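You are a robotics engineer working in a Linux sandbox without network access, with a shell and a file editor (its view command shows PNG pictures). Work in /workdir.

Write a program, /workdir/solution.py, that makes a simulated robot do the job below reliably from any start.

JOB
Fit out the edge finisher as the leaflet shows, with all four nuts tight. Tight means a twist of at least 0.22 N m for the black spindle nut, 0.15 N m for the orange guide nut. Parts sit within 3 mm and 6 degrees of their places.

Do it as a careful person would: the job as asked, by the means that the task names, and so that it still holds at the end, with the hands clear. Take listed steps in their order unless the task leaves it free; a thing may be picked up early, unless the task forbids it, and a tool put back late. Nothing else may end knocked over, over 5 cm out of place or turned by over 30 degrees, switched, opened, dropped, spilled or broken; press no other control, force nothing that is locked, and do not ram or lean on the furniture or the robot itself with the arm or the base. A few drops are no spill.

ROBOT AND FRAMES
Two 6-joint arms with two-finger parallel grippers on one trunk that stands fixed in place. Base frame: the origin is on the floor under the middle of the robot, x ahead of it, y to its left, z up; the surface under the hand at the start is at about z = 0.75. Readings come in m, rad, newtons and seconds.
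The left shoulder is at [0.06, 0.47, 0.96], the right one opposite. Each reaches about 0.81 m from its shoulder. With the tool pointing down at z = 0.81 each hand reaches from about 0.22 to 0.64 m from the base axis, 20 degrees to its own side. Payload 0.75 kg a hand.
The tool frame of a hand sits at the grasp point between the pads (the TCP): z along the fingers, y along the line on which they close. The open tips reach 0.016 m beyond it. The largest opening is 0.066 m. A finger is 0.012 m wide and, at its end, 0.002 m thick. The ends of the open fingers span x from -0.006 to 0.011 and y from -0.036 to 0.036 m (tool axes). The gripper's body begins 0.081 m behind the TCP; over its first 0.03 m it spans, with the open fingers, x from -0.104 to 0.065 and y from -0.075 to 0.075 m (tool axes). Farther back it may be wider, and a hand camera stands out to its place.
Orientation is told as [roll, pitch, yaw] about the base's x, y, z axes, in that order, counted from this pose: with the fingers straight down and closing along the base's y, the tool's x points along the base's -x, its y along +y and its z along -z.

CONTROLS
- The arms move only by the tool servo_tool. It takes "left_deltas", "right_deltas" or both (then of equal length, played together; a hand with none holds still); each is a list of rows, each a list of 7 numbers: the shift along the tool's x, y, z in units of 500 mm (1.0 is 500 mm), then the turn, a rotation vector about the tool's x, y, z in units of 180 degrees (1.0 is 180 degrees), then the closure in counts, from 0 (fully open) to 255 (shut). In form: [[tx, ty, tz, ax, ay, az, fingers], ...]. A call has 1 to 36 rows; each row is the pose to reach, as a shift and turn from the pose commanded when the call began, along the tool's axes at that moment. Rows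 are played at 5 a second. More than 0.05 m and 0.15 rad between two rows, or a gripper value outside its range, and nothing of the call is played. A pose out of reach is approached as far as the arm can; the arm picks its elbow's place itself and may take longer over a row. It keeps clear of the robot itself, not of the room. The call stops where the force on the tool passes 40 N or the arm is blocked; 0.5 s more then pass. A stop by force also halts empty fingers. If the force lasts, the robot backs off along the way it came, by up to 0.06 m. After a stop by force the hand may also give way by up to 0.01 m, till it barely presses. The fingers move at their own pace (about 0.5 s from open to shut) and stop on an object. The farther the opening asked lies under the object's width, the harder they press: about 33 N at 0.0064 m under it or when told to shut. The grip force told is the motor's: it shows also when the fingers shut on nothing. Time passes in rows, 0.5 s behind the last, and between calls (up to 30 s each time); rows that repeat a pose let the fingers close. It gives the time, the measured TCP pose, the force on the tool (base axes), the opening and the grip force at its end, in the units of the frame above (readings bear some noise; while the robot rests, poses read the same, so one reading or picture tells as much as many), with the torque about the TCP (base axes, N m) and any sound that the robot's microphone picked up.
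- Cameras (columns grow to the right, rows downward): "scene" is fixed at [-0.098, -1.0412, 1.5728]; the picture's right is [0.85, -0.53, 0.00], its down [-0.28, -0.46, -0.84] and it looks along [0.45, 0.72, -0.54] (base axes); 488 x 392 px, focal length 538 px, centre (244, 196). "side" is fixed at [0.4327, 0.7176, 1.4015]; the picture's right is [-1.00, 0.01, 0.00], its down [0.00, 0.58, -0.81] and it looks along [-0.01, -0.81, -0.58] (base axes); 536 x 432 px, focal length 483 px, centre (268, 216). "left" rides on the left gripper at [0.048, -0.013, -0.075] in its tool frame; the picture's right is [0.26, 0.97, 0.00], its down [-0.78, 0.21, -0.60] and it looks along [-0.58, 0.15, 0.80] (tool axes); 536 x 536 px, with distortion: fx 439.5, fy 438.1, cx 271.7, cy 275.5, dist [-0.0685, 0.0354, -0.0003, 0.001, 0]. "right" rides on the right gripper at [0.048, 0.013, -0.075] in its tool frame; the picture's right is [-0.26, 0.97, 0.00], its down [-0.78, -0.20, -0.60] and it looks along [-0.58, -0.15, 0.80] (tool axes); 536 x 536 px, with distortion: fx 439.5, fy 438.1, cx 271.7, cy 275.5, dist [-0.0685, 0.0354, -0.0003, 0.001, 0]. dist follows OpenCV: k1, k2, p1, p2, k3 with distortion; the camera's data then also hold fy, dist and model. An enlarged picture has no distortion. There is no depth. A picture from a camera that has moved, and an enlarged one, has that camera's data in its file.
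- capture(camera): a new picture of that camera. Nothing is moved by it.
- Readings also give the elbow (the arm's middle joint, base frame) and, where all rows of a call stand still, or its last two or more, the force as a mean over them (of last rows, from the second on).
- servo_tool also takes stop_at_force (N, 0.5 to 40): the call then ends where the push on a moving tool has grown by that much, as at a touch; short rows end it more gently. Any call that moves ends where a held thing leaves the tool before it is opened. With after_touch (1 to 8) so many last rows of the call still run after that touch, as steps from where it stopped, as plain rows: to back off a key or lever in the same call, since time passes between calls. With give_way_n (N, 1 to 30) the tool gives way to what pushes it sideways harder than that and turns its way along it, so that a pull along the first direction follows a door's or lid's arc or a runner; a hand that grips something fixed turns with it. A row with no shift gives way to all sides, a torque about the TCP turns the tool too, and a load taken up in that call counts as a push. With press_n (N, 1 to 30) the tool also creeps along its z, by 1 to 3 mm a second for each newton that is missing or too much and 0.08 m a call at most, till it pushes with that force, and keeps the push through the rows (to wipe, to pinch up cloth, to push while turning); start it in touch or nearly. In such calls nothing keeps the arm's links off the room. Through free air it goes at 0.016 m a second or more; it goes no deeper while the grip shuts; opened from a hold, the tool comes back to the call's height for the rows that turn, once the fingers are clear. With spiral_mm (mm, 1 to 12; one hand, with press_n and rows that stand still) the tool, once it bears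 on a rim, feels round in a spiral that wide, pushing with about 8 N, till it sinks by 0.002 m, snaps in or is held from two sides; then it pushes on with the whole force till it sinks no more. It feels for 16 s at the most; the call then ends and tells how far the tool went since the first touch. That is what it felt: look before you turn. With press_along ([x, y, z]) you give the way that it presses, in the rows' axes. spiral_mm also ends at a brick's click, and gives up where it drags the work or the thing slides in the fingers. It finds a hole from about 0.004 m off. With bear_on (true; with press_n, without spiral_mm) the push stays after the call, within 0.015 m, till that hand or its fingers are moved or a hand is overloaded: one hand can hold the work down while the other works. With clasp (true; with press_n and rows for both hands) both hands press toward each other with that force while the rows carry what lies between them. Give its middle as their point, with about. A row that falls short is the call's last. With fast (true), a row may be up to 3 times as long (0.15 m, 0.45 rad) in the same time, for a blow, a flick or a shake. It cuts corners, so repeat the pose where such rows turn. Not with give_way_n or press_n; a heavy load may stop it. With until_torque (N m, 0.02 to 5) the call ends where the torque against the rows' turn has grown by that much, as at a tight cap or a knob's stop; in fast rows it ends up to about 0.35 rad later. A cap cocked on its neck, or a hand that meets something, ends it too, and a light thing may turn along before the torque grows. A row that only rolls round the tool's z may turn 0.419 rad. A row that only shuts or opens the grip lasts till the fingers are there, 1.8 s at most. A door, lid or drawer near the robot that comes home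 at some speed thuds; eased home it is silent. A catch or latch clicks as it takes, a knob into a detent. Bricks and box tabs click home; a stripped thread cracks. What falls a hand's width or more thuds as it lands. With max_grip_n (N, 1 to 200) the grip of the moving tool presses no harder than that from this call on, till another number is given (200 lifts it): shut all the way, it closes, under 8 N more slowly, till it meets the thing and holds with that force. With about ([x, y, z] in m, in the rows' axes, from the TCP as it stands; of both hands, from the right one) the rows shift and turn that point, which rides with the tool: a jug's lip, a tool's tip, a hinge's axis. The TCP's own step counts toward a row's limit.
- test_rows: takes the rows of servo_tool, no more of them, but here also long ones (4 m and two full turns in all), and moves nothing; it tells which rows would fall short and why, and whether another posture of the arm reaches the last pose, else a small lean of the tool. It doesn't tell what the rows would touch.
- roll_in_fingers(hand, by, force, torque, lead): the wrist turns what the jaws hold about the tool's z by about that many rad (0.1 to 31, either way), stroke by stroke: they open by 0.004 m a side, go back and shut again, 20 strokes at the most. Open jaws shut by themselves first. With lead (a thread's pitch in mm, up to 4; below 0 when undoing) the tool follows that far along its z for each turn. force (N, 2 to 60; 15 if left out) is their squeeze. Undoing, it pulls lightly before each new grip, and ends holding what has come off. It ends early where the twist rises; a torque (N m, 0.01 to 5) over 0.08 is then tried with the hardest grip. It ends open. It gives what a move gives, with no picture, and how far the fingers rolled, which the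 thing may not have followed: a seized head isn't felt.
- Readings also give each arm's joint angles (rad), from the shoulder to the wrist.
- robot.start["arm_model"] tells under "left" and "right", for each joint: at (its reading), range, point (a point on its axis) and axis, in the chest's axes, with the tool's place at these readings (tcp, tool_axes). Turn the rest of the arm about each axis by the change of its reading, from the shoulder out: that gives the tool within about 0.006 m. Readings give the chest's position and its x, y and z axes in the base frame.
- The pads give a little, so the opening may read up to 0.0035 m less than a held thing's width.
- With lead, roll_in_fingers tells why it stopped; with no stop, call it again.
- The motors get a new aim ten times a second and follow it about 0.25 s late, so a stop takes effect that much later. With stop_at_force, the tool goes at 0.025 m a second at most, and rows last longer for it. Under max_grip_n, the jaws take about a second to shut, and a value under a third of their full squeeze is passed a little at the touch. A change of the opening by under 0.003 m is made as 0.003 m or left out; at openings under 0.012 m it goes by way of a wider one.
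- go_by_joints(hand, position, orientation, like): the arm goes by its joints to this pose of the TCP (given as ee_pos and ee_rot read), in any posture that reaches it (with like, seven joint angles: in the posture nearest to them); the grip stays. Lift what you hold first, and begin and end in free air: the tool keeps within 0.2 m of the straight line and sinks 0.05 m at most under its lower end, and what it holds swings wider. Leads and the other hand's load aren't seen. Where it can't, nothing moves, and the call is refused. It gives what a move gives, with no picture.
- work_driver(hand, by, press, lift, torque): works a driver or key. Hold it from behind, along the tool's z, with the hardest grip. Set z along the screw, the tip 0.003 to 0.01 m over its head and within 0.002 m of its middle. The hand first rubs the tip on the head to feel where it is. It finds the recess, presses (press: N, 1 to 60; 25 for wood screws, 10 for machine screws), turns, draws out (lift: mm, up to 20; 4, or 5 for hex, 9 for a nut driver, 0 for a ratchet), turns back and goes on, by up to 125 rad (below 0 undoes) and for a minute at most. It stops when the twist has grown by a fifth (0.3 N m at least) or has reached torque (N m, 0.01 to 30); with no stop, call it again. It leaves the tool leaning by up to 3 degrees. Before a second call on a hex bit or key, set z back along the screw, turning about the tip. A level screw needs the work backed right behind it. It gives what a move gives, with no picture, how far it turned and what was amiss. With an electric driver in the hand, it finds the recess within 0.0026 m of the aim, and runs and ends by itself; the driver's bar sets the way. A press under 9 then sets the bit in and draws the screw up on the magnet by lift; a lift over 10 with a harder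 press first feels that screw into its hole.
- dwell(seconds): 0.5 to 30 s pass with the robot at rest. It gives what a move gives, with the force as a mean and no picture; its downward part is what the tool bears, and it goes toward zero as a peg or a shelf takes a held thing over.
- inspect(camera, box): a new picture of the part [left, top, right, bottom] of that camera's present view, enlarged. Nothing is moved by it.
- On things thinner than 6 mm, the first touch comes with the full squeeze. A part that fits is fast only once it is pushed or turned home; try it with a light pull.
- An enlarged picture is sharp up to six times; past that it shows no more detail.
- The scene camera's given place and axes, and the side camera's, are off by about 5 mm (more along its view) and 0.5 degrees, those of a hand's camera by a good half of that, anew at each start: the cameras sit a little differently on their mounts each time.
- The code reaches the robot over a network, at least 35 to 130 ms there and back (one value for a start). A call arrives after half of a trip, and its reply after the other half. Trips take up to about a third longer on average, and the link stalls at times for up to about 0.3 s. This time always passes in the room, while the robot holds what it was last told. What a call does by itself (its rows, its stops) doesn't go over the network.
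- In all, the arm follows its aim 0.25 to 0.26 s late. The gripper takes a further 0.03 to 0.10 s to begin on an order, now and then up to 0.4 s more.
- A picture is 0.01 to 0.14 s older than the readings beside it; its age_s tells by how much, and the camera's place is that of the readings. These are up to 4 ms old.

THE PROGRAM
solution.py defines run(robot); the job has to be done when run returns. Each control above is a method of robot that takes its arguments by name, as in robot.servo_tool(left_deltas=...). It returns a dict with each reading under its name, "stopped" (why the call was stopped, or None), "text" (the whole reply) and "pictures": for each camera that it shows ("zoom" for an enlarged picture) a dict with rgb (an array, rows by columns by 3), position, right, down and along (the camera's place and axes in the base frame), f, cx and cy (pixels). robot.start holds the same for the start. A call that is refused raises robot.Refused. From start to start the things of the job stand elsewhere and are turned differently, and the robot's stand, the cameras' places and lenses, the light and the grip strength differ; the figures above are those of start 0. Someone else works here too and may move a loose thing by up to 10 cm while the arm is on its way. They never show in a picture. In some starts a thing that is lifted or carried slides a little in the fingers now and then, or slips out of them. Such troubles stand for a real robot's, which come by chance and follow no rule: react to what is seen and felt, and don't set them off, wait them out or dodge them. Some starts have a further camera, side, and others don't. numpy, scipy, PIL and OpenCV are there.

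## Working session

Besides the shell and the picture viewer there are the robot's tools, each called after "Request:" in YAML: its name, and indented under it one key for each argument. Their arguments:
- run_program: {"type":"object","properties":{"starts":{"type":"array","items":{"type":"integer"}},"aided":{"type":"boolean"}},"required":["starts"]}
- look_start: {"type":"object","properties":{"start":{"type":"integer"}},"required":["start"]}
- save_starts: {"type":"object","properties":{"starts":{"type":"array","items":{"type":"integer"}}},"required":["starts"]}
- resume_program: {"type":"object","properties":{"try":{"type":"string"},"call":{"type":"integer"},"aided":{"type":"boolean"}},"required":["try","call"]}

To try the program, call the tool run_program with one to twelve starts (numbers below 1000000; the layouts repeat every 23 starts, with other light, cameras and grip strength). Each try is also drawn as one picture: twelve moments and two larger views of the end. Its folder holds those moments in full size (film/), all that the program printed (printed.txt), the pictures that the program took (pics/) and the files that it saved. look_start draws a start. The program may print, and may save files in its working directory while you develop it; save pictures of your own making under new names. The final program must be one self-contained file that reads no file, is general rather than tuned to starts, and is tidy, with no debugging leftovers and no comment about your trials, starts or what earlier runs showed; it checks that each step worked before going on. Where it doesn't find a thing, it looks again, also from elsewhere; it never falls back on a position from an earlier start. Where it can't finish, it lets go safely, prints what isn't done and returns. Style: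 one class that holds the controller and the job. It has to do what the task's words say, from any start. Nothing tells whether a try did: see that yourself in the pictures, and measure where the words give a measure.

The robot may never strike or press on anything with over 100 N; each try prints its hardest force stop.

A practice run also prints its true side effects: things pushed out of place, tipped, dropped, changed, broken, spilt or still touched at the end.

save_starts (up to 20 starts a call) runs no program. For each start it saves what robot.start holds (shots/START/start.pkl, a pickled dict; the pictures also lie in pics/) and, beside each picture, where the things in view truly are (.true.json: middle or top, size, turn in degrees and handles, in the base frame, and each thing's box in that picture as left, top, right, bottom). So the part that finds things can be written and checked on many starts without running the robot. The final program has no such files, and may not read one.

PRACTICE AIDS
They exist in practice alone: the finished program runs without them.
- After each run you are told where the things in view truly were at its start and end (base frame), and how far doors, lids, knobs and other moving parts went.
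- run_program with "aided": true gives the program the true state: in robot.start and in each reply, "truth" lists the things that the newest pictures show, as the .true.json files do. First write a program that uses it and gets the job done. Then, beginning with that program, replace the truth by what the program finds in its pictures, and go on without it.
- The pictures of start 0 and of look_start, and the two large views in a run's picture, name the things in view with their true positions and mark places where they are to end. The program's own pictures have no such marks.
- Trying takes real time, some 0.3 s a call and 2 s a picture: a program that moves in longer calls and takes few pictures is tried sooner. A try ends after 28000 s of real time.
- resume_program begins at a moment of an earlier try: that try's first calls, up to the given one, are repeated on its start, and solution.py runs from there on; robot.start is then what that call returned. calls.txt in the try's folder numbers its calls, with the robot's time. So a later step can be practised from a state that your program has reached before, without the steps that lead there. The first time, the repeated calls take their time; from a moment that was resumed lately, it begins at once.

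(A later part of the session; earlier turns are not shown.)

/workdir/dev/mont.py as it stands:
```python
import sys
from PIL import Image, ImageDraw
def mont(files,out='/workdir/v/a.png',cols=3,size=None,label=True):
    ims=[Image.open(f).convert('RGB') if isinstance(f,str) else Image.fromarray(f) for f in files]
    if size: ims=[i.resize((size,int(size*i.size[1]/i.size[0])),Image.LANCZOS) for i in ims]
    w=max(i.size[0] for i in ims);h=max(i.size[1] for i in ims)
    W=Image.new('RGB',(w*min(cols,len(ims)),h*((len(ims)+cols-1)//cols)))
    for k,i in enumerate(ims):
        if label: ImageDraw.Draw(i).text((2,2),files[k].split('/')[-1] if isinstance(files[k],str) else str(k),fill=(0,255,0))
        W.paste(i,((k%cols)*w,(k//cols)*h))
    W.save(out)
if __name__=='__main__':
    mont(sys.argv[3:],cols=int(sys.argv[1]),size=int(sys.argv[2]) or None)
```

```bash
cd /workdir && cat src/20_fit.py src/30_parts.py
```

```text
    # -------------------------------------------------------------------------------------- pictures

    @staticmethod
    def given_pose(picture):
        axes = np.array([picture["right"], picture["down"], picture["along"]], float).T
        return pose(Rotation.from_matrix(axes).as_matrix(), 1000 * np.array(picture["position"]))

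    def look(self, hand):
        """Take a picture with a hand's camera and prepare it for finding edges."""
        return self.make_view(hand, self.call("capture", camera=hand)["pictures"][hand])

    def look_closely(self, hand, point, radius):
        """An enlarged picture of what lies round a point, given in the camera's frame."""
        plain = SimpleNamespace(picture=self.robot.start["pictures"][hand])
        size = plain.picture["rgb"].shape[0]
        half = int(np.clip(plain.picture["f"] * radius / point[2], size / 10, size / 2))
        left, top = np.clip(self.pixels(plain, point) - half, 0, size - 2 * half).astype(int).tolist()
        reply = self.call("inspect", camera=hand, box=[left, top, left + 2 * half, top + 2 * half])
        return self.make_view(hand, reply["pictures"]["zoom"])

    def make_view(self, hand, picture):
        rgb = picture["rgb"].astype("f4")
        red, green, blue = cv2.split(rgb)
        pale = 0.7 * blue + 0.3 * green - 0.6 * np.maximum(red - blue, 0)
        lifted = 16 * np.sqrt(rgb + 6)
        grey = lifted.mean(2, keepdims=True)
        channels = cv2.GaussianBlur(np.dstack([pale, 0.58 * grey + 1.2 * (lifted - grey)]), (0, 0), 0.7)
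        arm = self.arm[hand]
        view = SimpleNamespace(picture=picture, rgb=rgb, channels=channels, hand=hand, angles=self.read_angles(hand),
                               tool=self.given_pose(picture) @ inverse(arm.mount))
        view.camera = self.camera_pose(arm, view.tool, view.angles)
        view.blocked = self.finger_mask(view, self.opening(hand))
        return view

    @staticmethod
    def pixels(view, points):
        """Where points, given in the camera's frame, lie in the picture."""
        picture = view.picture
        flat = points[..., :2] / np.maximum(points[..., 2:], 1.0)
        if "dist" in picture:
            k1, k2, p1, p2, k3 = picture["dist"]
            x, y = flat[..., 0], flat[..., 1]
            r2 = np.minimum(x * x + y * y, 1.5)
            gain = 1 + r2 * (k1 + r2 * (k2 + r2 * k3))
            flat = np.stack([x * gain + 2 * p1 * x * y + p2 * (r2 + 2 * x * x),
                             y * gain + 2 * p2 * x * y + p1 * (r2 + 2 * y * y)], -1)
        return flat * (picture["f"], picture.get("fy", picture["f"])) + (picture["cx"] - 0.5, picture["cy"] - 0.5)

    @staticmethod
    def in_sight(view, points, pixels):
        height, width = view.blocked.shape
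        inside = (points[..., 2] > 15) & (pixels.min(-1) > 3) & (pixels[..., 0] < width - 4) & (pixels[..., 1] < height - 4)
        at = np.where(inside[..., None], pixels, 0).astype(int)
        return inside & ~view.blocked[at[..., 1], at[..., 0]]

    def project_edges(self, view, relative, points, tangents):
        """Edge points in the camera's frame, their pixels and their outward normals in the picture."""
        seen = apply(relative, points)
        pixels = self.pixels(view, seen)
        step = self.pixels(view, apply(relative, points + 0.1 * tangents)) - pixels
        step /= np.linalg.norm(step, axis=1)[:, None] + 1e-12
        return seen, pixels, np.stack([-step[:, 1], step[:, 0]], 1)

    @staticmethod
    def scan(view, pixels, normals, polarity, span):
        """Offsets and strengths of the edges that cross each normal."""
        offsets = np.arange(-span - 1, span + 1.1, 0.5)
        line = pixels[:, None] + offsets[None, :, None] * normals[:, None]
        across = normals[:, None, ::-1] * (1, -1)
        profile = sum(sample(view.channels, line + k * across) for k in (-1, 0, 1)) / 3
        drop = profile[:, :-2] - profile[:, 2:]
        slope = np.where(polarity[:, None] == 0, np.linalg.norm(drop[..., 1:], axis=2), drop[..., 0] * polarity[:, None])
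        before, here, after = slope[:, :-2], slope[:, 1:-1], slope[:, 2:]
        peak = (here > before) & (here >= after) & (here > 2.5)
        fine = 0.25 * (before - after) / np.minimum(before - 2 * here + after, -1e-6)
        return offsets[2:-2] + np.where(peak, fine, 0), np.where(peak, here / (np.abs(here) + 10), 0)

    def seek(self, view, edges, guess, shifts, grain):
        """Score shifts of a thing, given in its own axes, by the contrast across its edges."""
        smooth = cv2.GaussianBlur(view.channels[..., 1:], (0, 0), grain)
        across, down = (cv2.Sobel(smooth, cv2.CV_32F, *order) * (grain / 4) for order in ((1, 0), (0, 1)))
        tensor = np.dstack([(across * across).sum(2), 2 * (across * down).sum(2), (down * down).sum(2)])
        points, tangents, _ = edges(inverse(guess)[:3, 3])
        seen, _, normals = self.project_edges(view, guess, points, tangents)
        seen = seen + (shifts @ guess[:3, :3].T)[:, None]
        pixels = self.pixels(view, seen)
        squares = np.stack([normals[:, 0] ** 2, normals[:, 0] * normals[:, 1], normals[:, 1] ** 2], 1)
        contrast = np.sqrt(np.maximum((sample(tensor, pixels) * squares).sum(2), 0))
        return np.where(self.in_sight(view, seen, pixels), contrast / (contrast + 12), 0.15).mean(1)

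    def fit_edges(self, view, edges, guess, spread, span, start=None):
        """Fit a thing's pose in the camera's frame to the picture.

        edges(eye) gives its edge points as seen from a place in its own frame; spread is the doubt in
        the guess, as six deviations or as a covariance, in its own axes.
        """
        prior = np.diag(1 / np.square(spread)) if np.ndim(spread) == 1 else np.linalg.inv(spread)
        fit = SimpleNamespace(pose=guess if start is None else start, support=0.0, share=0.0, information=0 * prior)
        for limit in [s for s in (30, 16, 9, 5) if s <= span] + [3, 2.5]:
            blur = 0.42 * limit if limit > 5 else 0.27 * limit
            points, tangents, polarity = edges(inverse(fit.pose)[:3, 3])
            seen, pixels, normals = self.project_edges(view, fit.pose, points, tangents)
            use = self.in_sight(view, seen, pixels)
            if use.sum() < 8:
                fit.support = fit.share = 0.0
                break
            points, pixels, normals = points[use], pixels[use], normals[use]
            offsets, strengths = self.scan(view, pixels, normals, polarity[use], limit)
            for _ in range(4):
                seen = apply(fit.pose, points)
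                now = self.pixels(view, seen)
                gaps = offsets - ((now - pixels) * normals).sum(1)[:, None]
                votes = strengths * np.exp(-0.5 * (gaps / blur) ** 2)
                total = votes.sum(1)
                weights, residuals = total / (total + 0.08), (votes * gaps).sum(1) / (total + 1e-9)
                rate = np.stack([((self.pixels(view, seen + 0.01 * axis) - now) * normals).sum(1) / 0.01
                                 for axis in fit.pose[:3, :3].T], 1)
                rate = np.hstack([rate, np.cross(points, rate)])
                fit.information = rate.T @ (rate * weights[:, None]) / blur ** 2
                pull = rate.T @ (weights * residuals) / blur ** 2 - prior @ difference(guess, fit.pose)
                fit.pose = fit.pose @ nudge(np.linalg.solve(fit.information + prior, pull))
            fit.support, fit.share = weights.sum(), weights.mean()
        return fit

    # --------------------------------------------------------------------------------------- fingers

    @staticmethod
    def finger_corners(width, side, rise):
        """The inner and outer corners of a finger's cross-section, this far above its end."""
        inner, outer = side * (width / 2 + 0.098 * rise), side * (width / 2 + 2.2 + 0.426 * rise)
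        return np.array([[4.9 + 0.357 * rise, inner, -rise], [-4.9 - 0.357 * rise, inner, -rise],
                         [-4.9 - 0.205 * rise, outer, -rise], [4.9 + 0.205 * rise, outer, -rise]])

    def finger_mask(self, view, width):
        mask = np.zeros(view.rgb.shape[:2], "u1")
        for side in (1, -1):
            corners = np.vstack([self.finger_corners(width, side, rise) for rise in range(0, 61, 10)])
            pixels = self.pixels(view, apply(self.arm[view.hand].tip, corners))
            cv2.fillConvexPoly(mask, cv2.convexHull(pixels.astype("i4")), 1)
        return cv2.dilate(mask, np.ones((9, 9), "u1")) > 0

    def finger_edges(self, width):
        edges = []
        for side in (1, -1):
            end, low, high = (self.finger_corners(width, side, rise) for rise in (0, 30, 45))
            for a, b, count in ((end[0], end[1], 6), (end[1], high[1], 24), (low[3], end[3], 24)):
                edges.append((segment(*(a, b)[::side], count), 0))
        return gather(edges)

    def find_fingers(self, hand):
        """Learn from their outlines where the fingers are in front of the camera."""
        arm = self.arm[hand]
        view = self.look(hand)
        arm.mount = inverse(self.read_tool(hand)) @ self.given_pose(view.picture)
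        view.blocked[:] = False
        edges = self.finger_edges(self.opening(hand))
        guess = inverse(arm.mount) @ pose(None, TIP)
        dark = cv2.GaussianBlur(np.log(view.rgb.max(2) + 10), (0, 0), 1.5)
        shifts = np.stack(np.meshgrid(*[np.arange(-8, 8.1, 1.0)] * 3), -1).reshape(-1, 3)
        seen, _, normals = self.project_edges(view, guess, *edges[:2])
        pixels = self.pixels(view, seen + shifts[:, None])
        contrast = np.clip(sample(dark, pixels + 5 * normals) - sample(dark, pixels - 5 * normals), -0.5, 0.8).mean(1)
        fit = self.fit_edges(view, lambda eye: edges, guess, [4, 4, 4, 0.005, 0.005, 0.005], 9,
                             shifted(guess, shifts[contrast.argmax()]))
        if fit.share > 0.6:
            arm.tip = fit.pose
        return fit.share > 0.6

    # --------------------------------------------------------------------------------------- machine

    def machine_edges(self, eye):
        """The edges of the machine that show from this place in its frame."""
        x, y = PLATE
        corners = [(x, -y, 0), (x, y, 0), (-x, y, 0), (-x, -y, 0)]
        groups = [[(segment(corners[i], corners[(i + 1) % 4], 40 if i % 2 else 60), 1) for i in range(4)]]
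        solids = [None]
        for px, py, radius, height in POSTS.values():
            foot, first, _, second = cylinder_outline(eye, (px, py), radius - 0.1, 0, height - 1, 4)
            groups.append([(foot, -1), (first, 0), (second, 0)])
            solids.append(((px, py), radius + 2, 0, height + 1))
        *centre, radius, height = ROUND_SOCKET
        groups.append([(edge, -1) for edge in cylinder_outline(eye, centre, radius, 0, height, 18)])
        solids.append((centre, radius + 2, 0, height + 1))
        *centre, half, height = SQUARE_SOCKET
        groups.append([(edge, -1) for edge in box_outline(eye, centre, half, 0, height, 4)[0]])
        solids.append((centre, 1.3 * half + 2, 0, height + 1))
        points, tangents, polarity = gather(sum(groups, []))
        owner = np.concatenate([np.full(sum(len(e[0]) for e, _ in group), i) for i, group in enumerate(groups)])
        shows = np.ones(len(points), bool)
        for i, solid in enumerate(solids):
            if solid:
                shows &= (owner == i) | ~hidden(points, eye, *solid)
        shows &= ~self.behind_parts(points, eye, self.fitted + self.parts_in_hand())
        return points[shows], tangents[shows], polarity[shows]

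    def behind_parts(self, points, eye, parts):
        covered = np.zeros(len(points), bool)
        for part in parts:
            for centre, radius, low, high in self.cylinders(part.kind, part.place):
                covered |= hidden(points, eye, centre, radius + 2, low - 1, high + 1)
        return covered

    def parts_in_hand(self):
        return [SimpleNamespace(kind=arm.held.kind, place=inverse(self.machine) @ self.tip_pose(hand) @ arm.held.pose)
                for hand, arm in self.arm.items() if arm.held]

    @staticmethod
    def cylinders(kind, place):
        """Upright cylinders that together cover a part."""
        radius, height = PARTS[kind][:2]
        spots = np.linspace(-1, 1, 15) * (GUIDE_HALF_LENGTH - 6) if kind == "guide" else [0]
        radius *= {"guide": 1.15, "wax": 1.35}.get(kind, 1)
        return [(apply(place, (x, 0, 0))[:2], radius, place[2, 3], place[2, 3] + height) for x in spots]

    def spot_machine(self, view):
        """Places where the picture shows a plain pale plate of the machine's size, the likeliest first."""
        cell = 4.0
        xs, ys = np.arange(150, 800, cell), np.arange(-450, 450, cell)
        grid = np.stack([*np.meshgrid(xs, ys, indexing="ij"), np.full((len(xs), len(ys)), TABLE + PLATE_HEIGHT)], -1)
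        seen = apply(inverse(view.camera), grid)
        pixels = self.pixels(view, seen)
        red, green, blue = cv2.split(sample(view.rgb, pixels) + 1)
        lit = self.in_sight(view, seen, pixels) & (green > 60)
        if lit.sum() < 2000:
            return
        wood = np.percentile((blue / red)[lit], 15)
        pale = lit * ((blue / red > 1.38 * wood) & (red / green > 0.85)) - 0.7 * (lit & (blue / red < 1.2 * wood))
        a, b = np.meshgrid(*[np.arange(-45, 46) * cell] * 2, indexing="ij")
        yaws, scores = np.radians(np.arange(-30, 31, 3)), []
        for yaw in yaws:
            margin = np.maximum(np.abs(a * np.cos(yaw) + b * np.sin(yaw)) - PLATE[0],
                                np.abs(b * np.cos(yaw) - a * np.sin(yaw)) - PLATE[1])
            inside, band = margin < 0, (margin >= 0) & (margin < 24)
            kernel = inside / inside.sum() - band / band.sum()
            scores.append(cv2.filter2D(pale, -1, kernel, borderType=cv2.BORDER_CONSTANT))
        scores = np.where(grid[..., 0] < REACH + 30, scores, -np.inf)
        for _ in range(3):
            k, i, j = np.unravel_index(scores.argmax(), scores.shape)
            scores[:, np.linalg.norm(grid - grid[i, j], axis=2) < 60] = -np.inf
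            yield pose(turn(UP * yaws[k]), grid[i, j])

    def find_machine(self):
        """Look down from one place after another until the machine's edges fit a picture."""
        for x, y, yaw in ((360, 130, -0.2), (340, 20, 0.0), (430, 250, -0.9), (430, 60, -1.2)):
            for hand, arm in self.arm.items():
                self.follow(hand, [pose(attitude(arm.side * yaw, -0.3), (x, arm.side * y, LOOKOUT_HEIGHT))])
                self.find_fingers(hand)
                view = self.look(hand)
                self.park(hand)
                for guess in self.spot_machine(view):
                    fit = self.search_machine(view, guess)
                    if fit.share > 0.7 and fit.support > 130:
                        found = view.camera @ fit.pose
                        self.machine = pose(turn(UP * heading(found[:, 0])), [*found[:2, 3], TABLE + PLATE_HEIGHT])
                        return
        raise Setback("the machine is not to be seen")

    def search_machine(self, view, machine):
        """Fit the machine in a picture whose camera pose is still some degrees in doubt."""
        guess = inverse(view.camera) @ machine
        smooth = cv2.GaussianBlur(view.channels[..., 0], (0, 0), 3)
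        slopes = np.dstack([cv2.Sobel(smooth, cv2.CV_32F, *order) / 8 for order in ((1, 0), (0, 1))])
        points, tangents, polarity = self.machine_edges(inverse(guess)[:3, 3])
        tilts = np.stack(np.meshgrid(*[np.arange(-0.2, 0.201, 0.01)] * 2, [0]), -1).reshape(-1, 3)
        tilts = Rotation.from_rotvec(tilts).as_matrix()
        starts = []
        for roll in np.arange(-0.15, 0.151, 0.03):
            rolled = pose(turn(UP * roll)) @ guess
            seen, _, normals = self.project_edges(view, rolled, points, tangents)
            seen = seen @ tilts.transpose(0, 2, 1)
            pixels = self.pixels(view, seen)
            drop = -(sample(slopes, pixels) * normals).sum(2) * polarity
            score = (np.tanh(drop / 4) * self.in_sight(view, seen, pixels)).sum(1)
            starts.append((score.max(), pose(tilts[score.argmax()]) @ rolled))
        starts.sort(key=lambda start: -start[0])
        fits = [self.fit_edges(view, self.machine_edges, guess, [50, 50, 50, 0.1, 0.1, 0.1], 16, start)
                for _, start in starts[:5]]
        return max(fits, key=lambda fit: fit.support)

    def calibrate(self):
        """Fit the arms' errors and the machine's place to all pictures of the machine so far."""
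        arm_spread = np.r_[[2.0] * 3, [0.012] * 2, 0.02, 0.02, 0.02, 0.04, 0.04, 0.05, [3.0] * 3, [0.007] * 3]
        prior = 1 / np.r_[arm_spread, arm_spread, 50, 50, 0.5, 0.2] ** 2
        floor = np.diag(np.r_[[0.3] * 3, [0.001] * 3] ** 2)
        for _ in range(3):
            values = np.r_[self.arm["left"].errors, self.arm["right"].errors,
                           0, 0, self.machine[2, 3] - TABLE - PLATE_HEIGHT, 0]
            normal, pull = np.diag(prior), -prior * values
            for sighting in self.sightings:
                arm = self.arm[sighting.hand]
                camera = self.camera_pose(arm, sighting.tool, sighting.angles)
                _, axes, points = self.forward(arm, sighting.angles)
                centre, rotation = self.machine[:3, 3], self.machine[:3, :3]
                turns = [(axis, points[0]) for axis in np.eye(3)[:2]] + list(zip(axes, points))
                rates = [np.r_[axis, 0, 0, 0] for axis in np.eye(3)]
                rates += [np.r_[np.cross(axis, centre - point), axis] for axis, point in turns]
                rates += [np.r_[axis, 0, 0, 0] for axis in camera[:3, :3].T]
                rates += [np.r_[np.cross(axis, centre - camera[:3, 3]), axis] for axis in camera[:3, :3].T]
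                rate = np.zeros((len(prior), 6))
                first = 17 * HANDS.index(sighting.hand)
                rate[first:first + 17], rate[34:] = rates, -np.eye(6)[[0, 1, 2, 5]]
                rate = np.hstack([rate[:, :3] @ rotation, rate[:, 3:] @ rotation]).T
                error = -difference(self.machine, camera @ sighting.fit.pose)
                weight = np.linalg.inv(np.linalg.inv(sighting.fit.information + 1e-6 * np.eye(6)) + floor)
                sighting.misfit = error @ weight @ error
                weight /= 1 + sighting.misfit / 40 if sighting.weighed else 1
                normal += rate.T @ weight @ rate
                pull += rate.T @ weight @ error
            step = np.linalg.solve(normal, pull)
            self.arm["left"].errors += step[:17]
            self.arm["right"].errors += step[17:34]
            self.machine = pose(turn(UP * step[37]) @ self.machine[:3, :3], self.machine[:3, 3] + step[34:37])
        for sighting in self.sightings:
            sighting.weighed = True

    def note_sighting(self, view, fit):
        self.sightings.append(SimpleNamespace(hand=view.hand, tool=view.tool, angles=view.angles, fit=fit, weighed=False))
        self.calibrate()
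        view.camera = self.camera_pose(self.arm[view.hand], view.tool, view.angles)

    def viewpoint(self, hand, target, yaw, lean, height):
        """The fingers' pose at this height from which the camera has the target ahead of their ends."""
        camera = pose(attitude(yaw, lean)) @ inverse(self.arm[hand].tip)
        ray = camera[:3, :3] @ (0, -0.2, 1)
        position = np.asarray(target) + ray * (height + camera[2, 3] - target[2]) / ray[2] - camera[:3, 3]
        return pose(attitude(yaw, lean), position)

    def learn_arm(self, hand):
        """Look at the machine from several postures to learn where the hand truly is."""
        arm = self.arm[hand]
        fingers_found, good = False, 0
        for yaw, lean, height in ((0.5, 0.0, 1010), (0.0, 0.0, 1000), (1.1, 0.1, 1000), (1.65, 0.15, 980), (0.8, -0.2, 975),
                                  (0.4, 0.35, 945), (-0.45, 0.15, 980), (0.75, 0.15, 950), (1.2, 0.35, 960)):
            self.follow(hand, [self.viewpoint(hand, self.machine[:3, 3], -arm.side * yaw, lean, height)])
            self.call("dwell", seconds=0.5)
            fingers_found = fingers_found or self.find_fingers(hand)
            view = self.look(hand)
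            if good < 2:
                fit = self.search_machine(view, self.machine)
            else:
                fit = self.fit_edges(view, self.machine_edges, inverse(view.camera) @ self.machine, [8, 8, 8, 0.03, 0.03, 0.03], 16)
            if fit.share > 0.6 and fit.support > 70:
                self.note_sighting(view, fit)
                good += 1
        self.park(hand)
        if good < 4 or not fingers_found:
            raise Setback(f"the {hand} hand's camera does not make out the machine and the fingers")

    # ----------------------------------------------------------------------------------------- parts

    @staticmethod
    def part_edges(kind, eye):
        """The edges of a part that show from this place in its frame."""
        shape, middle = PARTS[kind], np.zeros(2)
        if kind in ("wax", "guide"):
            half = (shape.face + (GUIDE_HALF_LENGTH - shape.radius) * (kind == "guide"), shape.face)
            edges = sum(box_outline(eye, middle, half, 0.3, shape.height - shape.drop, 3 if kind == "guide" else 1.5), [])
            edges += [arc((side * GUIDE_HOLE, 0), shape.mouth, shape.height, 0, 2 * np.pi, 24)
                      for side in (1, -1) if kind == "guide"]
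            return gather([(edge, 0) for edge in edges])
        edges = [arc(middle, shape.face, shape.height, 0, 2 * np.pi, 60)]
        bevels = [(shape.rim, shape.drop, 1, 60)] if shape.rim else []
        if shape.mouth:
            edges.append(arc(middle, shape.mouth, shape.height, 0, 2 * np.pi, 30))
            bevels.append((shape.mouth - 0.7, 0.7, -1, 30))
        for radius, drop, sense, count in bevels:
            points, tangents = arc(middle, radius, shape.height - drop, 0, 2 * np.pi, count)
            shows = ((sense * np.cross(tangents, UP) + UP) * (eye - points)).sum(1) > 0
            edges.append((points[shows], tangents[shows]))
        if shape.height > 17:
            foot, first, _, second = cylinder_outline(eye, middle, shape.radius, shape.drop, shape.height - 3, 12)
            edges += [foot, first, second]
        return gather([(edge, 0) for edge in edges])

    def fit_part(self, view, kind, guess, spread, reach=0.0, depth=0.0):
        """Fit a part to a picture, after a search this far to its sides and along the line of sight."""
        def edges(eye):
            return self.part_edges(kind, eye)

        starts = [guess]
        if reach:
            scale = view.picture["f"] / guess[2, 3]
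            step = max(1.5 / scale, reach / 18)
            eye = inverse(guess)[:3, 3] - UP * PARTS[kind].height
            starts = []
            for nearer in lattice([depth], 2.0):
                shifts = lattice((reach, reach, 0), step) + nearer * eye / np.linalg.norm(eye)
                starts.append(guess @ pose(None, shifts[self.seek(view, edges, guess, shifts, 0.7 * step * scale).argmax()]))
        return max((self.fit_edges(view, edges, guess, spread, 5, start) for start in starts), key=lambda fit: fit.support)
```

```bash
cd /workdir && cat src/35_survey.py src/40_room.py
```

```text
    # ---------------------------------------------------------------------------------------- survey

    def survey(self):
        """Look over the table, from more and more places, until every part that is still needed is found."""
        views = []
        for swing, lean, drop in ((0.0, -0.3, 0), (0.3, -0.1, 30), (-0.3, 0.1, 50)):
            for hand, arm in self.arm.items():
                self.ask_opening(hand, OPEN)
                for x, y, yaw, more in ((-90, 270, 0.4, 0), (-90, 270, 0, 0), (-90, 150, 0, 0), (0, 270, -1, 0),
                                        (-170, 270, -1.5, 0), (-170, 70, -1.5, 0), (170, 270, -1.5, 0.3)):
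                    target = apply(self.machine, (x, arm.side * y, -PLATE_HEIGHT))
                    self.travel(hand, self.viewpoint(hand, target, arm.side * (yaw + swing), lean + more, LOOKOUT_HEIGHT - drop),
                                exactly=False)
                    views.append(self.look(hand))
            if not self.take_stock(views):
                return

    def overhead(self, view, images, height):
        """Maps, with cells of 2 mm, of what these images hold at a height of the machine's frame; where it shows well."""
        size = (MAP[1] + 1, MAP[0] + 1)
        points = np.dstack([*np.meshgrid(*[np.linspace(-half, half, half // 4 + 1) for half in MAP], indexing="ij"),
                            np.full(np.array(MAP) // 4 + 1, height)])
        relative = inverse(view.camera) @ self.machine
        seen, eye = apply(relative, points), inverse(relative)[:3, 3]
        steep = eye[2] - height > 0.6 * np.linalg.norm(seen, axis=2)
        coarse = np.dstack([self.pixels(view, seen), steep & ~behind_machine(points, eye)]).astype("f4")
        fine = cv2.warpAffine(coarse, np.float32([[4, 0, 0], [0, 4, 0]]), size)
        clear = cv2.remap((~view.blocked).astype("f4"), fine[..., 0], fine[..., 1], cv2.INTER_LINEAR)
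        return [sample(image, fine) for image in images], (clear > 0.99) & (fine[..., 2] > 0.7)

    def tints(self, view):
        """The picture's colours counted from that of the table's wood, or None if too little of it shows."""
        logs = np.log(cv2.GaussianBlur(view.rgb, (0, 0), 0.8) + 8)
        tints = np.dstack([logs.mean(2), logs[..., 0] - logs[..., 1], logs[..., 1] - logs[..., 2]])
        (colours,), shows = self.overhead(view, [tints], -PLATE_HEIGHT)
        near = np.s_[MAP[0] // 2 - 120:MAP[0] // 2 + 75:3, MAP[1] // 2 - 170:MAP[1] // 2 + 170:3]
        colours = colours[near][shows[near]]
        if len(colours) < 200:
            return None
        warmth = colours[:, 1:].sum(1)
        return tints - np.median(colours[np.abs(warmth - np.percentile(warmth, 75)) < 0.15], 0)

    def paint(self, pictures, tint, height):
        """Maps of how many pictures show this colour at a height, and of how many show the place at all."""
        layers = [self.overhead(view, [agreement(tints, tint)], height) for view, tints in pictures]
        return sum(agrees * shows for (agrees,), shows in layers), sum(shows.astype("f4") for _, shows in layers)

    @staticmethod
    def stencil(kind, yaw):
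        """Masks of a part's top and of a band round it."""
        shape = PARTS[kind]
        half = (shape.face + (GUIDE_HALF_LENGTH - shape.radius) * (kind == "guide"), shape.face)
        count = round(half[0] / 2 + 7)
        points = np.abs(lattice((2 * count, 2 * count, 0), 2) @ turn(UP * yaw))[:, :2]
        spot = np.linalg.norm(points, axis=1)
        margin = (points - half).max(1) if kind in ("wax", "guide") else spot - shape.face
        top = (margin < -0.5) & ((spot > shape.mouth + 0.5) | (not shape.mouth) | (kind == "guide"))
        return [mask.reshape(2 * count + 1, -1).astype("f4") for mask in (top, (margin > 3) & (margin < 8))]

    def candidates(self, pictures, kind, ground, count):
        """The places on the table or on the plate where the colours look most like this part's top."""
        agreed, seen = self.paint(pictures, TINTS[kind], ground + PARTS[kind].height)
        agreed, seen = agreed / np.maximum(seen, 1), np.minimum(seen, 1)
        yaws = np.radians({"guide": np.arange(0, 180, 4), "wax": np.arange(0, 90, 15)}.get(kind, [0]))
        scores = []
        for yaw in yaws:
            inside, around = (cv2.filter2D(agreed, -1, mask) / np.maximum(cv2.filter2D(seen, -1, mask), 0.6 * mask.sum())
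                              for mask in self.stencil(kind, yaw))
            scores.append(inside - around)
        cells = lattice(MAP, 2.0).reshape(*seen.shape, 2)
        allowed = (np.abs(cells) < BODY).all(2) == (ground == 0)
        for x, y, radius, _ in SITES.values():
            allowed &= np.linalg.norm(cells - (x, y), axis=2) > radius + 5
        which, scores = np.argmax(scores, 0), np.max(scores, 0) * allowed
        for _ in range(count):
            at = np.unravel_index(scores.argmax(), scores.shape)
            if scores[at] > 0.2:
                yield scores[at], pose(turn(UP * yaws[which[at]]), (*cells[at], ground))
            scores[np.linalg.norm(cells - cells[at], axis=2) < 1.5 * PARTS[kind].radius] = 0

    def showing(self, view, part, camera=None):
        """The share of a part's top that shows to the camera of this view, or would from another place."""
        shape = PARTS[part.kind]
        spots = [centre for centre, *_ in self.cylinders(part.kind, part.place)]
        rim = np.vstack([arc(spot, 0.9 * shape.face, part.place[2, 3] + shape.height + 1.1, 0, 2 * np.pi, 12)[0] for spot in spots])
        relative = inverse(view.camera if camera is None else camera) @ self.machine
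        seen, eye = apply(relative, rim), inverse(relative)[:3, 3]
        others = [other for other in self.fitted + self.loose if other is not part]
        return (self.in_sight(view, seen, self.pixels(view, seen)) & ~behind_machine(rim, eye)
                & ~self.behind_parts(rim, eye, others)).mean()

    def confirm(self, part, views):
        """Fit a part's edges in the pictures that show it best. Corrects its place and tells how well they fit."""
        guesses = [(self.showing(view, part), inverse(view.camera) @ self.machine @ part.place, view) for view in views]
        guesses.sort(key=lambda guess: np.linalg.norm(guess[1][:3, 3]) / 500 - guess[0])
        fits = [(self.fit_part(view, part.kind, guess, self.doubt(part.kind, 4), 5), view)
                for shows, guess, view in guesses[:4] if shows > 0.5]
        fits = sorted(fits, key=lambda pair: -pair[0].share)[:2]
        if not fits:
            return 0.0
        places = [inverse(self.machine) @ view.camera @ fit.pose for fit, view in fits]
        part.place = pose(turn(UP * heading(places[0][:, 0])), [*np.mean(places, 0)[:2, 3], part.place[2, 3]])
        return np.mean([fit.share for fit, _ in fits])

    @staticmethod
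    def doubt(kind, sideways):
        """The spread for fitting a part that stands on level ground."""
        return [sideways, sideways, 0.05, 0.001, 0.001, {"wax": 0.05, "guide": 0.015}.get(kind, 0.0002) * sideways]

    def take_stock(self, views):
        """Find the parts that are not yet fitted and map all else that stands about. Tells what is missing."""
        pictures = [(view, tints) for view in views if (tints := self.tints(view)) is not None]
        missing = [step.kind for step in STEPS[len(self.fitted):]]
        self.loose = []
        for ground in (-PLATE_HEIGHT, 0.0):
            found = []
            for kind in sorted(set(missing)):
                for likeness, place in self.candidates(pictures, kind, ground, missing.count(kind) + 3):
                    part = SimpleNamespace(kind=kind, place=place)
                    share = self.confirm(part, views)
                    part.score = likeness + 2 * share if share > 0.4 else 0
                    found.append(part)
            for part in sorted(found, key=lambda part: -part.score):
                if part.kind in missing and part.score > 1.45 and all(self.apart(part, other) for other in self.loose):
                    self.loose.append(part)
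                    missing.remove(part.kind)
        self.map_clutter(pictures)
        return missing

    def apart(self, part, other):
        return all(np.linalg.norm(a[0] - b[0]) > 0.7 * (a[1] + b[1])
                   for a in self.cylinders(part.kind, part.place) for b in self.cylinders(other.kind, other.place))

    def map_clutter(self, pictures):
        """Whatever is not bare table is taken for a low thing or, at the back, for a sheet that leans backward."""
        wood, _ = self.paint(pictures, WOOD, -PLATE_HEIGHT)
        bench, seen = self.paint(pictures, BENCH, -PLATE_HEIGHT)
        bare = cv2.warpAffine(((wood > 0.7) | (bench > 0.8 * seen)).astype("u1"), np.float32([[2, 0, 0], [0, 2, 0]]),
                              self.clutter.shape[::-1], flags=cv2.INTER_NEAREST)
        bare[self.footprint(pose(), np.add(BODY, 4))] = 1
        for part in self.loose:
            for centre, radius, *_ in self.cylinders(part.kind, part.place):
                bare[self.footprint(pose(None, (*centre, 0)), radius + 5)] = 1
        _, labels, sizes, _ = cv2.connectedComponentsWithStats(cv2.morphologyEx(bare, cv2.MORPH_CLOSE, disc(4)))
        covered = labels != 1 + sizes[1:, cv2.CC_STAT_AREA].argmax()
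        large = cv2.morphologyEx(covered.astype("u1"), cv2.MORPH_OPEN, np.ones((45, 45), "u1"))
        depth = np.zeros(large.shape, "f4")
        for row in range(MAP[0] + 100, len(depth)):
            depth[row] = (depth[row - 1] + 1) * large[row]
        heights = np.maximum(np.where(large, 35, 6 * covered), np.minimum(10 * np.ceil(0.21 * depth), 270))
        self.clutter = (heights - PLATE_HEIGHT).astype("f4")

    # ---------------------------------------------------------------------------- room for the hands

    def footprint(self, place, size):
        """The map's cells under a round thing of this radius, or under a box of these half sizes."""
        cells = lattice([np.linalg.norm(size) + 1] * 2, 1.0) + np.rint(place[:2, 3])
        offsets = (cells - place[:2, 3]) @ place[:2, :2]
        inside = (np.abs(offsets) <= size).all(1) if np.ndim(size) else np.linalg.norm(offsets, axis=1) <= size
        return self.cells(cells[inside])

    @staticmethod
    def cells(points):
        index = np.clip(np.rint(points[..., :2]) + MAP, 0, np.multiply(MAP, 2)).astype(int)
        return index[..., 0], index[..., 1]

    def relief(self, without=None):
        """A map, with cells of 1 mm, of how high things stand in the machine's frame."""
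        things = [(pose(), BODY, 0), (pose(None, (*SWITCH[:2], 0)), SWITCH[2:4], SWITCH[4])]
        things += [(pose(None, (x, y, 0)), (size, size) if site == "square socket" else size, top)
                   for site, (x, y, size, top) in SITES.items() if site != "studs"]
        for part in self.fitted + self.loose:
            if part is not without:
                radius, height = PARTS[part.kind][:2]
                size = {"wax": (radius, radius), "guide": (GUIDE_HALF_LENGTH, radius)}.get(part.kind, radius)
                things.append((part.place, size, part.place[2, 3] + height))
        heights = self.clutter.copy()
        for place, size, top in things:
            cells = self.footprint(place, size)
            heights[cells] = np.maximum(heights[cells], top)
        return heights

    def hand_points(self, hand, width):
        """Points on the fingers and on the underside of the gripper and its camera, in the tip frame."""
        points = []
        for side in (1, -1):
            for rise in (0, 3, 7, 12, 18, 24, 30, 36, 42, 48, 54, 60, 72, 84):
                corners = self.finger_corners(width, side, min(rise, 60)) + np.multiply((0, 0.38 * side, -1), max(rise - 60, 0))
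                points += [corners, (corners + np.roll(corners, 1, 0)) / 2]
        points.append(lattice((84, 72, 0), 12) + (-23, 0, -97))
        points.append(lattice((18, 18, 0), 9) + (44, -13 * self.arm[hand].side, -84))
        return np.vstack(points)

    def clearance(self, relief, tips, points):
        """For each pose of the fingers, how far to the side these points stay from all that is as high as they."""
        relative = inverse(self.machine) @ tips
        spots = points @ relative[:, :3, :3].transpose(0, 2, 1) + relative[:, None, :3, 3]
        caution = np.minimum(-0.08 * points[:, 2], 7)
        rows, columns = self.cells(spots)
        top, left = max(rows.min() - 25, 0), max(columns.min() - 25, 0)
        patch = relief[top:rows.max() + 25, left:columns.max() + 25]
        levels = np.unique(patch)
        room = [cv2.distanceTransform((patch < level).astype("u1"), cv2.DIST_L2, 3) for level in [*levels, np.inf]]
        above = np.searchsorted(levels, spots[..., 2] - caution)
        return np.minimum(np.array(room)[above, rows - top, columns - left] - caution, 20).min(1)

    def strain(self, hand, tips):
        """How awkward poses of the fingers are for the arm: infinite where it cannot take them."""
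        arm = self.arm[hand]
        wrist = self.stretch(arm, tips)
        distance = np.linalg.norm(wrist, axis=-1)
        roll = np.abs(self.roll(hand, tips))
        possible = (distance < REACH - 2) & (distance > 200) & (roll < 2.5) & (self.room_to_trunk(tips) > 1)
        return np.where(possible, (np.maximum(distance - 570, 0) / 16) ** 2 + (roll / 1.7) ** 2, np.inf)

    def roll(self, hand, tips):
        """How far the hand is turned away from the way the arm points."""
        wrist = self.stretch(self.arm[hand], tips)
        return wrap(np.arctan2(-tips[..., 0, 1], tips[..., 1, 1]) - np.arctan2(wrist[..., 1], wrist[..., 0]))

    def travel(self, hand, goal, exactly=True):
        """Go up, across and down to a pose, as high as the things on the way ask for; unless exactly, stay that high."""
        arm = self.arm[hand]
        for other in HANDS:
            if other != hand and not self.arm[other].parked:
                self.park(other)
        start = self.tip_pose(hand)
        swing = (self.roll(hand, goal) + heading(self.stretch(arm, goal))
                 - self.roll(hand, start) - heading(self.stretch(arm, start)))
        unswung = pose(turn(-UP * swing) @ goal[:3, :3], goal[:3, 3])
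        step = difference(start, unswung)
        count = int(max(np.linalg.norm(step[:2] * 0 + (goal - start)[:2, 3]) / 30, (abs(swing) + np.linalg.norm(step[3:])) / 0.11)) + 2
        path = [between(start, unswung, share) for share in np.linspace(0, 1, count)]
        path = [pose(turn(UP * swing * k / (count - 1)) @ tip[:3, :3], tip[:3, 3]) for k, tip in enumerate(path)]

        points = self.hand_points(hand, OPEN)
        if arm.held:
            rims = [arc(centre, radius, 0, 0, 2 * np.pi, 8)[0] for centre, radius, *_ in self.cylinders(arm.held.kind, pose())]
            points = np.vstack([points, apply(arm.held.pose, np.vstack(rims))])
        floor = np.maximum(cv2.dilate(self.relief(), np.ones((37, 37), "u1")), 0) + 14
        heights = []
        for tip in path:
            for _ in range(3):
                spots = apply(inverse(self.machine) @ self.within_reach(arm, tip), points)
                tip = shifted(tip, UP * max((floor[self.cells(spots)] - spots[:, 2]).max(), 0))
            heights.append(tip[2, 3])
        apart = np.abs(np.subtract.outer(*[np.arange(count)] * 2))
        heights = (np.array(heights) - 20 * np.maximum(apart - 1, 0)).max(1)
        path = [shifted(tip, UP * (height - tip[2, 3])) for tip, height in zip(path, heights)]

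        legs = [(path[:1], 20)] if heights[0] > start[2, 3] + 5 else []
        legs += [(path[1:], 40)] + ([([goal], 15)] if exactly and heights[-1] > goal[2, 3] + 1 else [])
        for tips, pace in legs:
            self.move(hand, tips, pace)

    def move(self, hand, tips, pace):
        """A move through free air."""
        stopped = self.follow(hand, tips, pace)
        if stopped:
            raise Setback(f"the {hand} arm was stopped: {stopped}")

    def park(self, hand):
        arm = self.arm[hand]
        home = pose(attitude(0, 0), arm.shoulder + (220, 0, 60))
        if self.tip_pose(hand)[2, 3] > LOOKOUT_HEIGHT - 60 or self.machine is None:
            self.follow(hand, [home])
        else:
            arm.parked = True
            self.travel(hand, home)
        arm.parked = True
```

```bash
cd /workdir && cat dev/mk.sh dev/hook.py dev/xlib.py
```

```text
#!/bin/bash
cd /workdir; cat src/[0-8]*.py dev/hook.py "$@" > solution.py; python3 -m py_compile solution.py; date

import pickle, time, traceback
class Rec:
    def __init__(s,robot):
        s._r=robot; s.start=robot.start; s.Refused=robot.Refused; s.log=[('start',{},robot.start)]; s.truth=robot.start.get('truth')
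    def __getattr__(s,n):
        def f(**kw):
            r=getattr(s._r,n)(**kw)
            if r.get('pictures') and 'truth' in r: s.truth=r['truth']
            s.log.append((n,kw,r)); return r
        return f
_F=open('o.txt','w')
np.set_printoptions(linewidth=200,suppress=True,precision=2)
def P(*a): print(*a,file=_F,flush=True)
RESUME=None;RESUME0='/workdir/runs/022_start4/log.pkl'
def run(robot):
    rec=Rec(robot)
    if RESUME:
        job=EdgeFinisherJob.__new__(EdgeFinisherJob);job.__dict__.update(pickle.load(open(RESUME,'rb')));job.robot=rec
        job.reading=robot.start if 'left_ee_pos' in robot.start else job.reading
        rec.start=pickle.load(open(RESUME0,'rb'))[0][2];rec.truth=rec.start.get('truth')
    else: job=EdgeFinisherJob(rec)
    try: experiment(job,rec)
    except Exception: P(traceback.format_exc())
    pickle.dump(rec.log,open('log.pkl','wb'))
    pickle.dump({k:v for k,v in job.__dict__.items() if k!='robot' and not callable(v)},open('state.pkl','wb'))
NAMES={'steel collar':'collar','sanding drum':'drum','grooved burnisher':'burnisher','brass spacer':'spacer','felt buff':'felt','strap guide':'guide','beeswax stick':'wax','little gum jar':'jar','black spindle nut':'black nut','orange guide nut':'orange nut'}
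def setup(j,hands=HANDS):
    for h in HANDS: j.park(h)
    j.machine=j.spot_machine([j.look(c) for c in ('scene','side')])
    for h in hands:
        j.learn_arm(h);j.park(h)
def T0(rec,kind,near=None):
    c=[t for t in rec.start['truth'] if NAMES.get(t['name'])==kind]
    if near is not None: c.sort(key=lambda t:np.linalg.norm(np.array(t['centre'][:2])*1000-near))
    return np.array([c[0]['centre'][0]*1000,c[0]['centre'][1]*1000,TABLE])
def ST(j,h,tag=''):
    r=j.reading;t=j.tip_pose(h)
    P(tag,'#%d'%(len(j.robot.log)-1),'tip',t[:3,3],'F',r[h+'_ft_force'],'T',r[h+'_torque'],'w %.1f'%j.opening(h),'g',r[h+'_grasp_force'],r.get('stopped') or '',r.get('sound') or '')
def TR(rec,kind,near):
    c=[t for t in rec.truth if NAMES.get(t['name'])==kind]
    c.sort(key=lambda t:np.linalg.norm(np.array(t['centre'][:2])*1000-near[:2]))
    return (c[0]['centre'],c[0]['yaw'],c[0]['tilt']) if c else None
def overlay(j,view,rel,edges,name,scale=2):
    pts,tan,pol=edges(inverse(rel)[:3,3]);seen,px,n=j.project_edges(view,rel,pts,tan);ok=j.in_sight(view,seen,px)
    im=cv2.resize(view.rgb.astype('u1'),None,fx=scale,fy=scale,interpolation=cv2.INTER_CUBIC)
    for p in px[ok]: cv2.circle(im,tuple(((p+.5)*scale).astype(int).tolist()),1,(0,255,0),-1)
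    if name: cv2.imwrite(name,im[...,::-1])
    return im
def SAVE(j,name='mid.pkl'):
    pickle.dump({k:v for k,v in j.__dict__.items() if k!='robot'},open(name,'wb'));P('SAVED',name,'at call',len(j.robot.log)-1)
def TZ(j,h):
    return float(np.array(j.reading[h+'_torque'])@j.read_tool(h)[:3,2])
def rise(j,h,z=930):
    now=j.tip_pose(h);j.follow(h,[shifted(now,UP*(z-now[2,3]))])
def tilt(p): return np.degrees(p[:2,2])
def xpick(j,rec,h,kind,near,yaw,lean,zg):
    sh=PARTS[kind];p=T0(rec,kind,near);R=attitude(yaw,lean)
    j.arm[h].closure=int(255*(1-min(66,2*sh.radius+16)/66))
    hov=pose(R,p+UP*(max(sh.height+12,30)))
    j.follow(h,[shifted(hov,UP*(930-hov[2,3])),hov],pace=30);j.call('dwell',seconds=.5)
    j.look('scene');t=TR(rec,kind,p);j.look('side');t2=TR(rec,kind,p);j.look(h)
    q=min([np.array([x[0][0]*1000,x[0][1]*1000,TABLE]) for x in (t,t2,TR(rec,kind,p)) if x],key=lambda q:np.linalg.norm(q-p))
    if np.linalg.norm(q-p)>5:
        P('moved',q);rise(j,h);hov=shifted(hov,q-p);p=q;j.follow(h,[shifted(hov,UP*(930-hov[2,3])),hov],pace=30);j.call('dwell',seconds=.5)
    v=j.look(h);f=j.fit_part(v,kind,inverse(v.camera)@pose(None,p),[6,6,.02,.001,.001,.001],12);part=v.camera@f.pose
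    v=j.look_closely(h,apply(f.pose,UP*sh.height/2),sh.radius*1.3+sh.height*.3);f=j.fit_part(v,kind,f.pose,[1,1,.05,.001,.001,.001],1.5);part=v.camera@f.pose
    P('=====',kind,h,'lean',lean,'seen',part[:3,3]-p,'share %.2f'%f.share)
    overlay(j,v,f.pose,lambda e:j.part_edges(kind,e),'o_%03d.png'%len(rec.log))
    part=pose(None,part[:3,3])
    g=pose(R,part[:3,3]+UP*(sh.height/2)+R[:,2]*(sh.height/2-zg)/np.cos(lean))
    j.follow(h,[shifted(g,UP*12)],pace=10);j.settle(h,shifted(g,UP*12),level=1,height=3)
    j.follow(h,[g],pace=5);e=j.settle(h,g,height=.8,level=.6);P('grasp err',e);ST(j,h,'before')
    def free(tag):
        g=inverse(j.tip_pose(h)@inverse(j.arm[h].tip))@part;v=j.look_closely(h,apply(g,UP*sh.height*.7),sh.radius*1.3+sh.height*.3)
        f=j.fit_part(v,kind,g,[3,3,3,.02,.02,.001],3,2);w=v.camera@f.pose;P(tag,'free',w[:3,3]-part[:3,3],tilt(w),'%.2f'%f.share);return w
    free('open')
    j.set_opening(h,0);part=free('closed');ST(j,h,'shut')
    held=inverse(j.tip_pose(h))@part
    def inhand(tag):
        nonlocal held
        g=j.arm[h].tip@held;v=j.look_closely(h,apply(g,UP*sh.height*.7),sh.radius*1.3+sh.height*.3);f=j.fit_part(v,kind,g,[2,2,.02,.003,.003,.001],1)
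        new=inverse(j.arm[h].tip)@f.pose;d=difference(held,new);held=new;w=j.tip_pose(h)@held
        P(tag,'change',d[:3],np.degrees(d[3:5]),'share %.2f'%f.share,'tilt',tilt(w),'centre in tip',apply(held,UP*sh.height/2),TR(rec,kind,w[:3,3]))
        overlay(j,v,f.pose,lambda e:j.part_edges(kind,e),'o_%03d.png'%len(rec.log));return v,held
    inhand('gripped');rise(j,h);ST(j,h,'lifted');inhand('lifted')
    return inhand
def xplace(j,rec,h,kind,inhand,post,seat,yaw,off=(0,0),release=True):
    sh=PARTS[kind];x,y,r,H=POSTS[post]
    def target(held,z):
        now=j.tip_pose(h);w=now@held
        ax=np.cross(w[:3,2],UP);R=turn(ax)@now[:3,:3];R=turn(UP*wrap(yaw-heading(R[:,1])+np.pi/2))@R
        return pose(R,apply(j.machine,(x+off[0],y+off[1],z))-R@held[:3,3])
    v,held=inhand('carry');t=target(held,H+8)
    j.follow(h,[shifted(t,UP*max(0,930-t[2,3])),t],pace=30);j.settle(h,t,held[:3,3],level=1,height=2)
    v,held=inhand('hover')
    w=inverse(j.machine)@j.tip_pose(h)@held
    j.fitted.append(SimpleNamespace(kind=kind,seat=w))
    v=j.look(h);f=j.fit_edges(v,j.machine_edges,inverse(v.camera)@j.machine,[.5,.5,.5,.001,.001,.001],9);m=v.camera@f.pose
    overlay(j,v,f.pose,j.machine_edges,'o_%03dm.png'%len(rec.log));j.fitted.pop()
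    P('machine local',apply(m,(x,y,H))-apply(j.machine,(x,y,H)),np.degrees(difference(j.machine,m)[3:]),'share %.2f %d'%(f.share,f.support))
    t=target(held,H+3);P('settled',j.settle(h,t,held[:3,3],level=.3,height=1));ST(j,h,'over')
    def rep(tag):
        w=inverse(j.machine)@j.tip_pose(h)@held;ST(j,h,'%s part %s tilt %s'%(tag,w[:3,3]-(x,y,0),tilt(w)));return w[2,3]
    left=j.sink(h,apply(j.machine,(x+off[0],y+off[1],H-7)),held[:3,3]);rep('sunk');assert left<3 or not release
    v,held=inhand('entered')
    if not release: return held
    j.follow(h,[shifted(t,UP*(seat+1-H-3))],pace=6,free=False);rep('low');v,held=inhand('low')
    j.set_opening(h,min(66,2*sh.radius+10));rep('open');rise(j,h);j.look(h);P(TR(rec,kind,apply(j.machine,(x,y,0))))
    j.fitted.append(SimpleNamespace(kind=kind,seat=pose(None,(x,y,seat))))
```

```bash
cd /workdir && cat dev/off.py dev/d3.py dev/x8.py; ls runs; ls runs/026_start0
```

```text
import sys,pickle,glob,types,numpy as np,cv2,time,json
sys.path.insert(0,'/workdir/dev')
from mont import mont
np.set_printoptions(linewidth=200,suppress=True,precision=2)
_src=''.join(open(f).read() for f in sorted(glob.glob('/workdir/src/[0-8]*.py')))
open('/tmp/built.py','w').write(_src)
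exec(compile(_src,'/tmp/built.py','exec'))
def job(start):
    return EdgeFinisherJob(SimpleNamespace(start=start,Refused=Exception))
def shot(s): return pickle.load(open(f'/workdir/shots/{s}/start.pkl','rb'))
def runlog(r): return pickle.load(open(glob.glob(f'/workdir/runs/{r:03d}_*/log.pkl')[0] if isinstance(r,int) else f'/workdir/runs/{r}/log.pkl','rb'))
def runstate(r): return pickle.load(open(glob.glob(f'/workdir/runs/{r:03d}_*/state.pkl')[0] if isinstance(r,int) else f'/workdir/runs/{r}/state.pkl','rb'))
def overlay(j,view,rel,edges,scale=1):
    pts,tan,pol=edges(inverse(rel)[:3,3]);seen,px,n=j.project_edges(view,rel,pts,tan);ok=j.in_sight(view,seen,px)
    im=cv2.resize(view.rgb.astype('u1'),None,fx=scale,fy=scale,interpolation=cv2.INTER_CUBIC)
    for p in px[ok]: cv2.circle(im,tuple(((p+.5)*scale).astype(int).tolist()),1,(0,255,0),-1)
    return im
def at(j,L,i):
    while 'left_ee_pos' not in L[i][2]: i-=1
    j.reading=L[i][2]
NAMES={'steel collar':'collar','sanding drum':'drum','grooved burnisher':'burnisher','brass spacer':'spacer','felt buff':'felt','strap guide':'guide','beeswax stick':'wax','little gum jar':'jar','black spindle nut':'black nut','orange guide nut':'orange nut'}
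def survey(name):
    d=f'/workdir/runs/{name}/';L=pickle.load(open(d+'log.pkl','rb'));j=job(L[0][2]);j.__dict__.update(pickle.load(open(d+'state.pkl','rb')))
    vs=[]
    for o in pickle.load(open(d+'views.pkl','rb')):
        v=j.make_view('scene',o.picture);v.hand,v.tool,v.angles,v.camera,v.blocked,v.tag=o.hand,o.tool,o.angles,o.camera,o.blocked,o.tag;vs.append(v)
    T=[(NAMES[t['name']],np.array(t['centre'])*1000,np.radians(t['yaw'])) for t in L[0][2]['truth'] if t['name'] in NAMES]
    return j,vs,T
exec(open('/workdir/dev/off.py').read())
import os
for name in sys.argv[1:]:
    if not os.path.exists(f'/workdir/runs/{name}/views.pkl'): continue
    j,vs,_=survey(name);T=[(k,inverse(j.machine)@p) for k,p in pickle.load(open(f'/workdir/runs/{name}/true.pkl','rb'))]
    t=time.time();miss=j.take_stock([v for v in vs if v.tag=='survey']);t=time.time()-t
    def err(p): return min(np.linalg.norm(q[:2,3]-p.place[:2,3]) for k,q in T if k==p.kind)
    print(name,'%.1fs'%t,'missing',miss,'worst',[(p.kind,round(float(p.likeness),2),round(float(p.share),2)) for p in sorted(j.loose,key=lambda p:p.score)[:2]],'err',[(p.kind,round(float(err(p)),1)) for p in j.loose if err(p)>2.5])
    print('      false',[(p.kind,p.place[:3,3].round().tolist(),round(float(p.likeness),2),round(float(p.share),2)) for p in sorted(j.found,key=lambda p:-p.score) if err(p)>6 and p.score>1.1][:4])
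    cv2.imwrite(f'/tmp/bare_{name}.png',j.bare.astype('u1')*255)
SURVEY=((300,340,0,-.3),(300,120,0,-.3),(440,130,-.3,-.1),(530,240,-1.0,.1),(520,330,0,0),(430,400,-.1,-.2))
def experiment(j,rec):
    for h in HANDS: j.park(h)
    j.machine=j.spot_machine([j.look(c) for c in rec.start['pictures'] if c not in HANDS])
    P(j.machine[:3,3],list(rec.start['pictures']))
    out=[]
    for h in HANDS:
        vs=j.learn_arm(h);s=j.arm[h].side
        for v in vs: v.tag='learn'
        for x,y,yaw,lean in SURVEY:
            j.follow(h,[pose(attitude(s*yaw,lean),(x,s*y,1035))]);r=j.reading;j.call('dwell',seconds=.5);ST(j,h,'fall short' if 'short' in r['text'] else '')
            v=j.look(h);v.tag='survey';vs.append(v)
        j.park(h);out+=vs
    P([round(s.misfit) for s in j.sightings],j.machine[:3,3])
    for v in out: v.camera=j.camera_pose(j.arm[v.hand],v.tool,v.angles);v.rgb=v.channels=None
    pickle.dump(out,open('views.pkl','wb'))
    rec.log[1:]=[(n,k,{a:b for a,b in r.items() if a!='pictures'}) for n,k,r in rec.log[1:]]
002_start0
003_start0
004_start0
005_start4
006_start4
007_start4
008_start4
009_start4
010_start4
010_start7
011_start4
012_start4
013_start4
014_start4
015_start4
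016_start4
017_start4
018_start4
019_start4
020_start4
021_start4
022_start4
023_start4
024_start4
025_start4
026_start0
026_start1
026_start10
026_start11
026_start2
026_start3
026_start4
026_start5
026_start6
026_start7
026_start8
026_start9
calls.txt
film
film.png
log.pkl
o.txt
pics
printed.txt
solution.py
state.pkl
true.pkl
views.pkl
```

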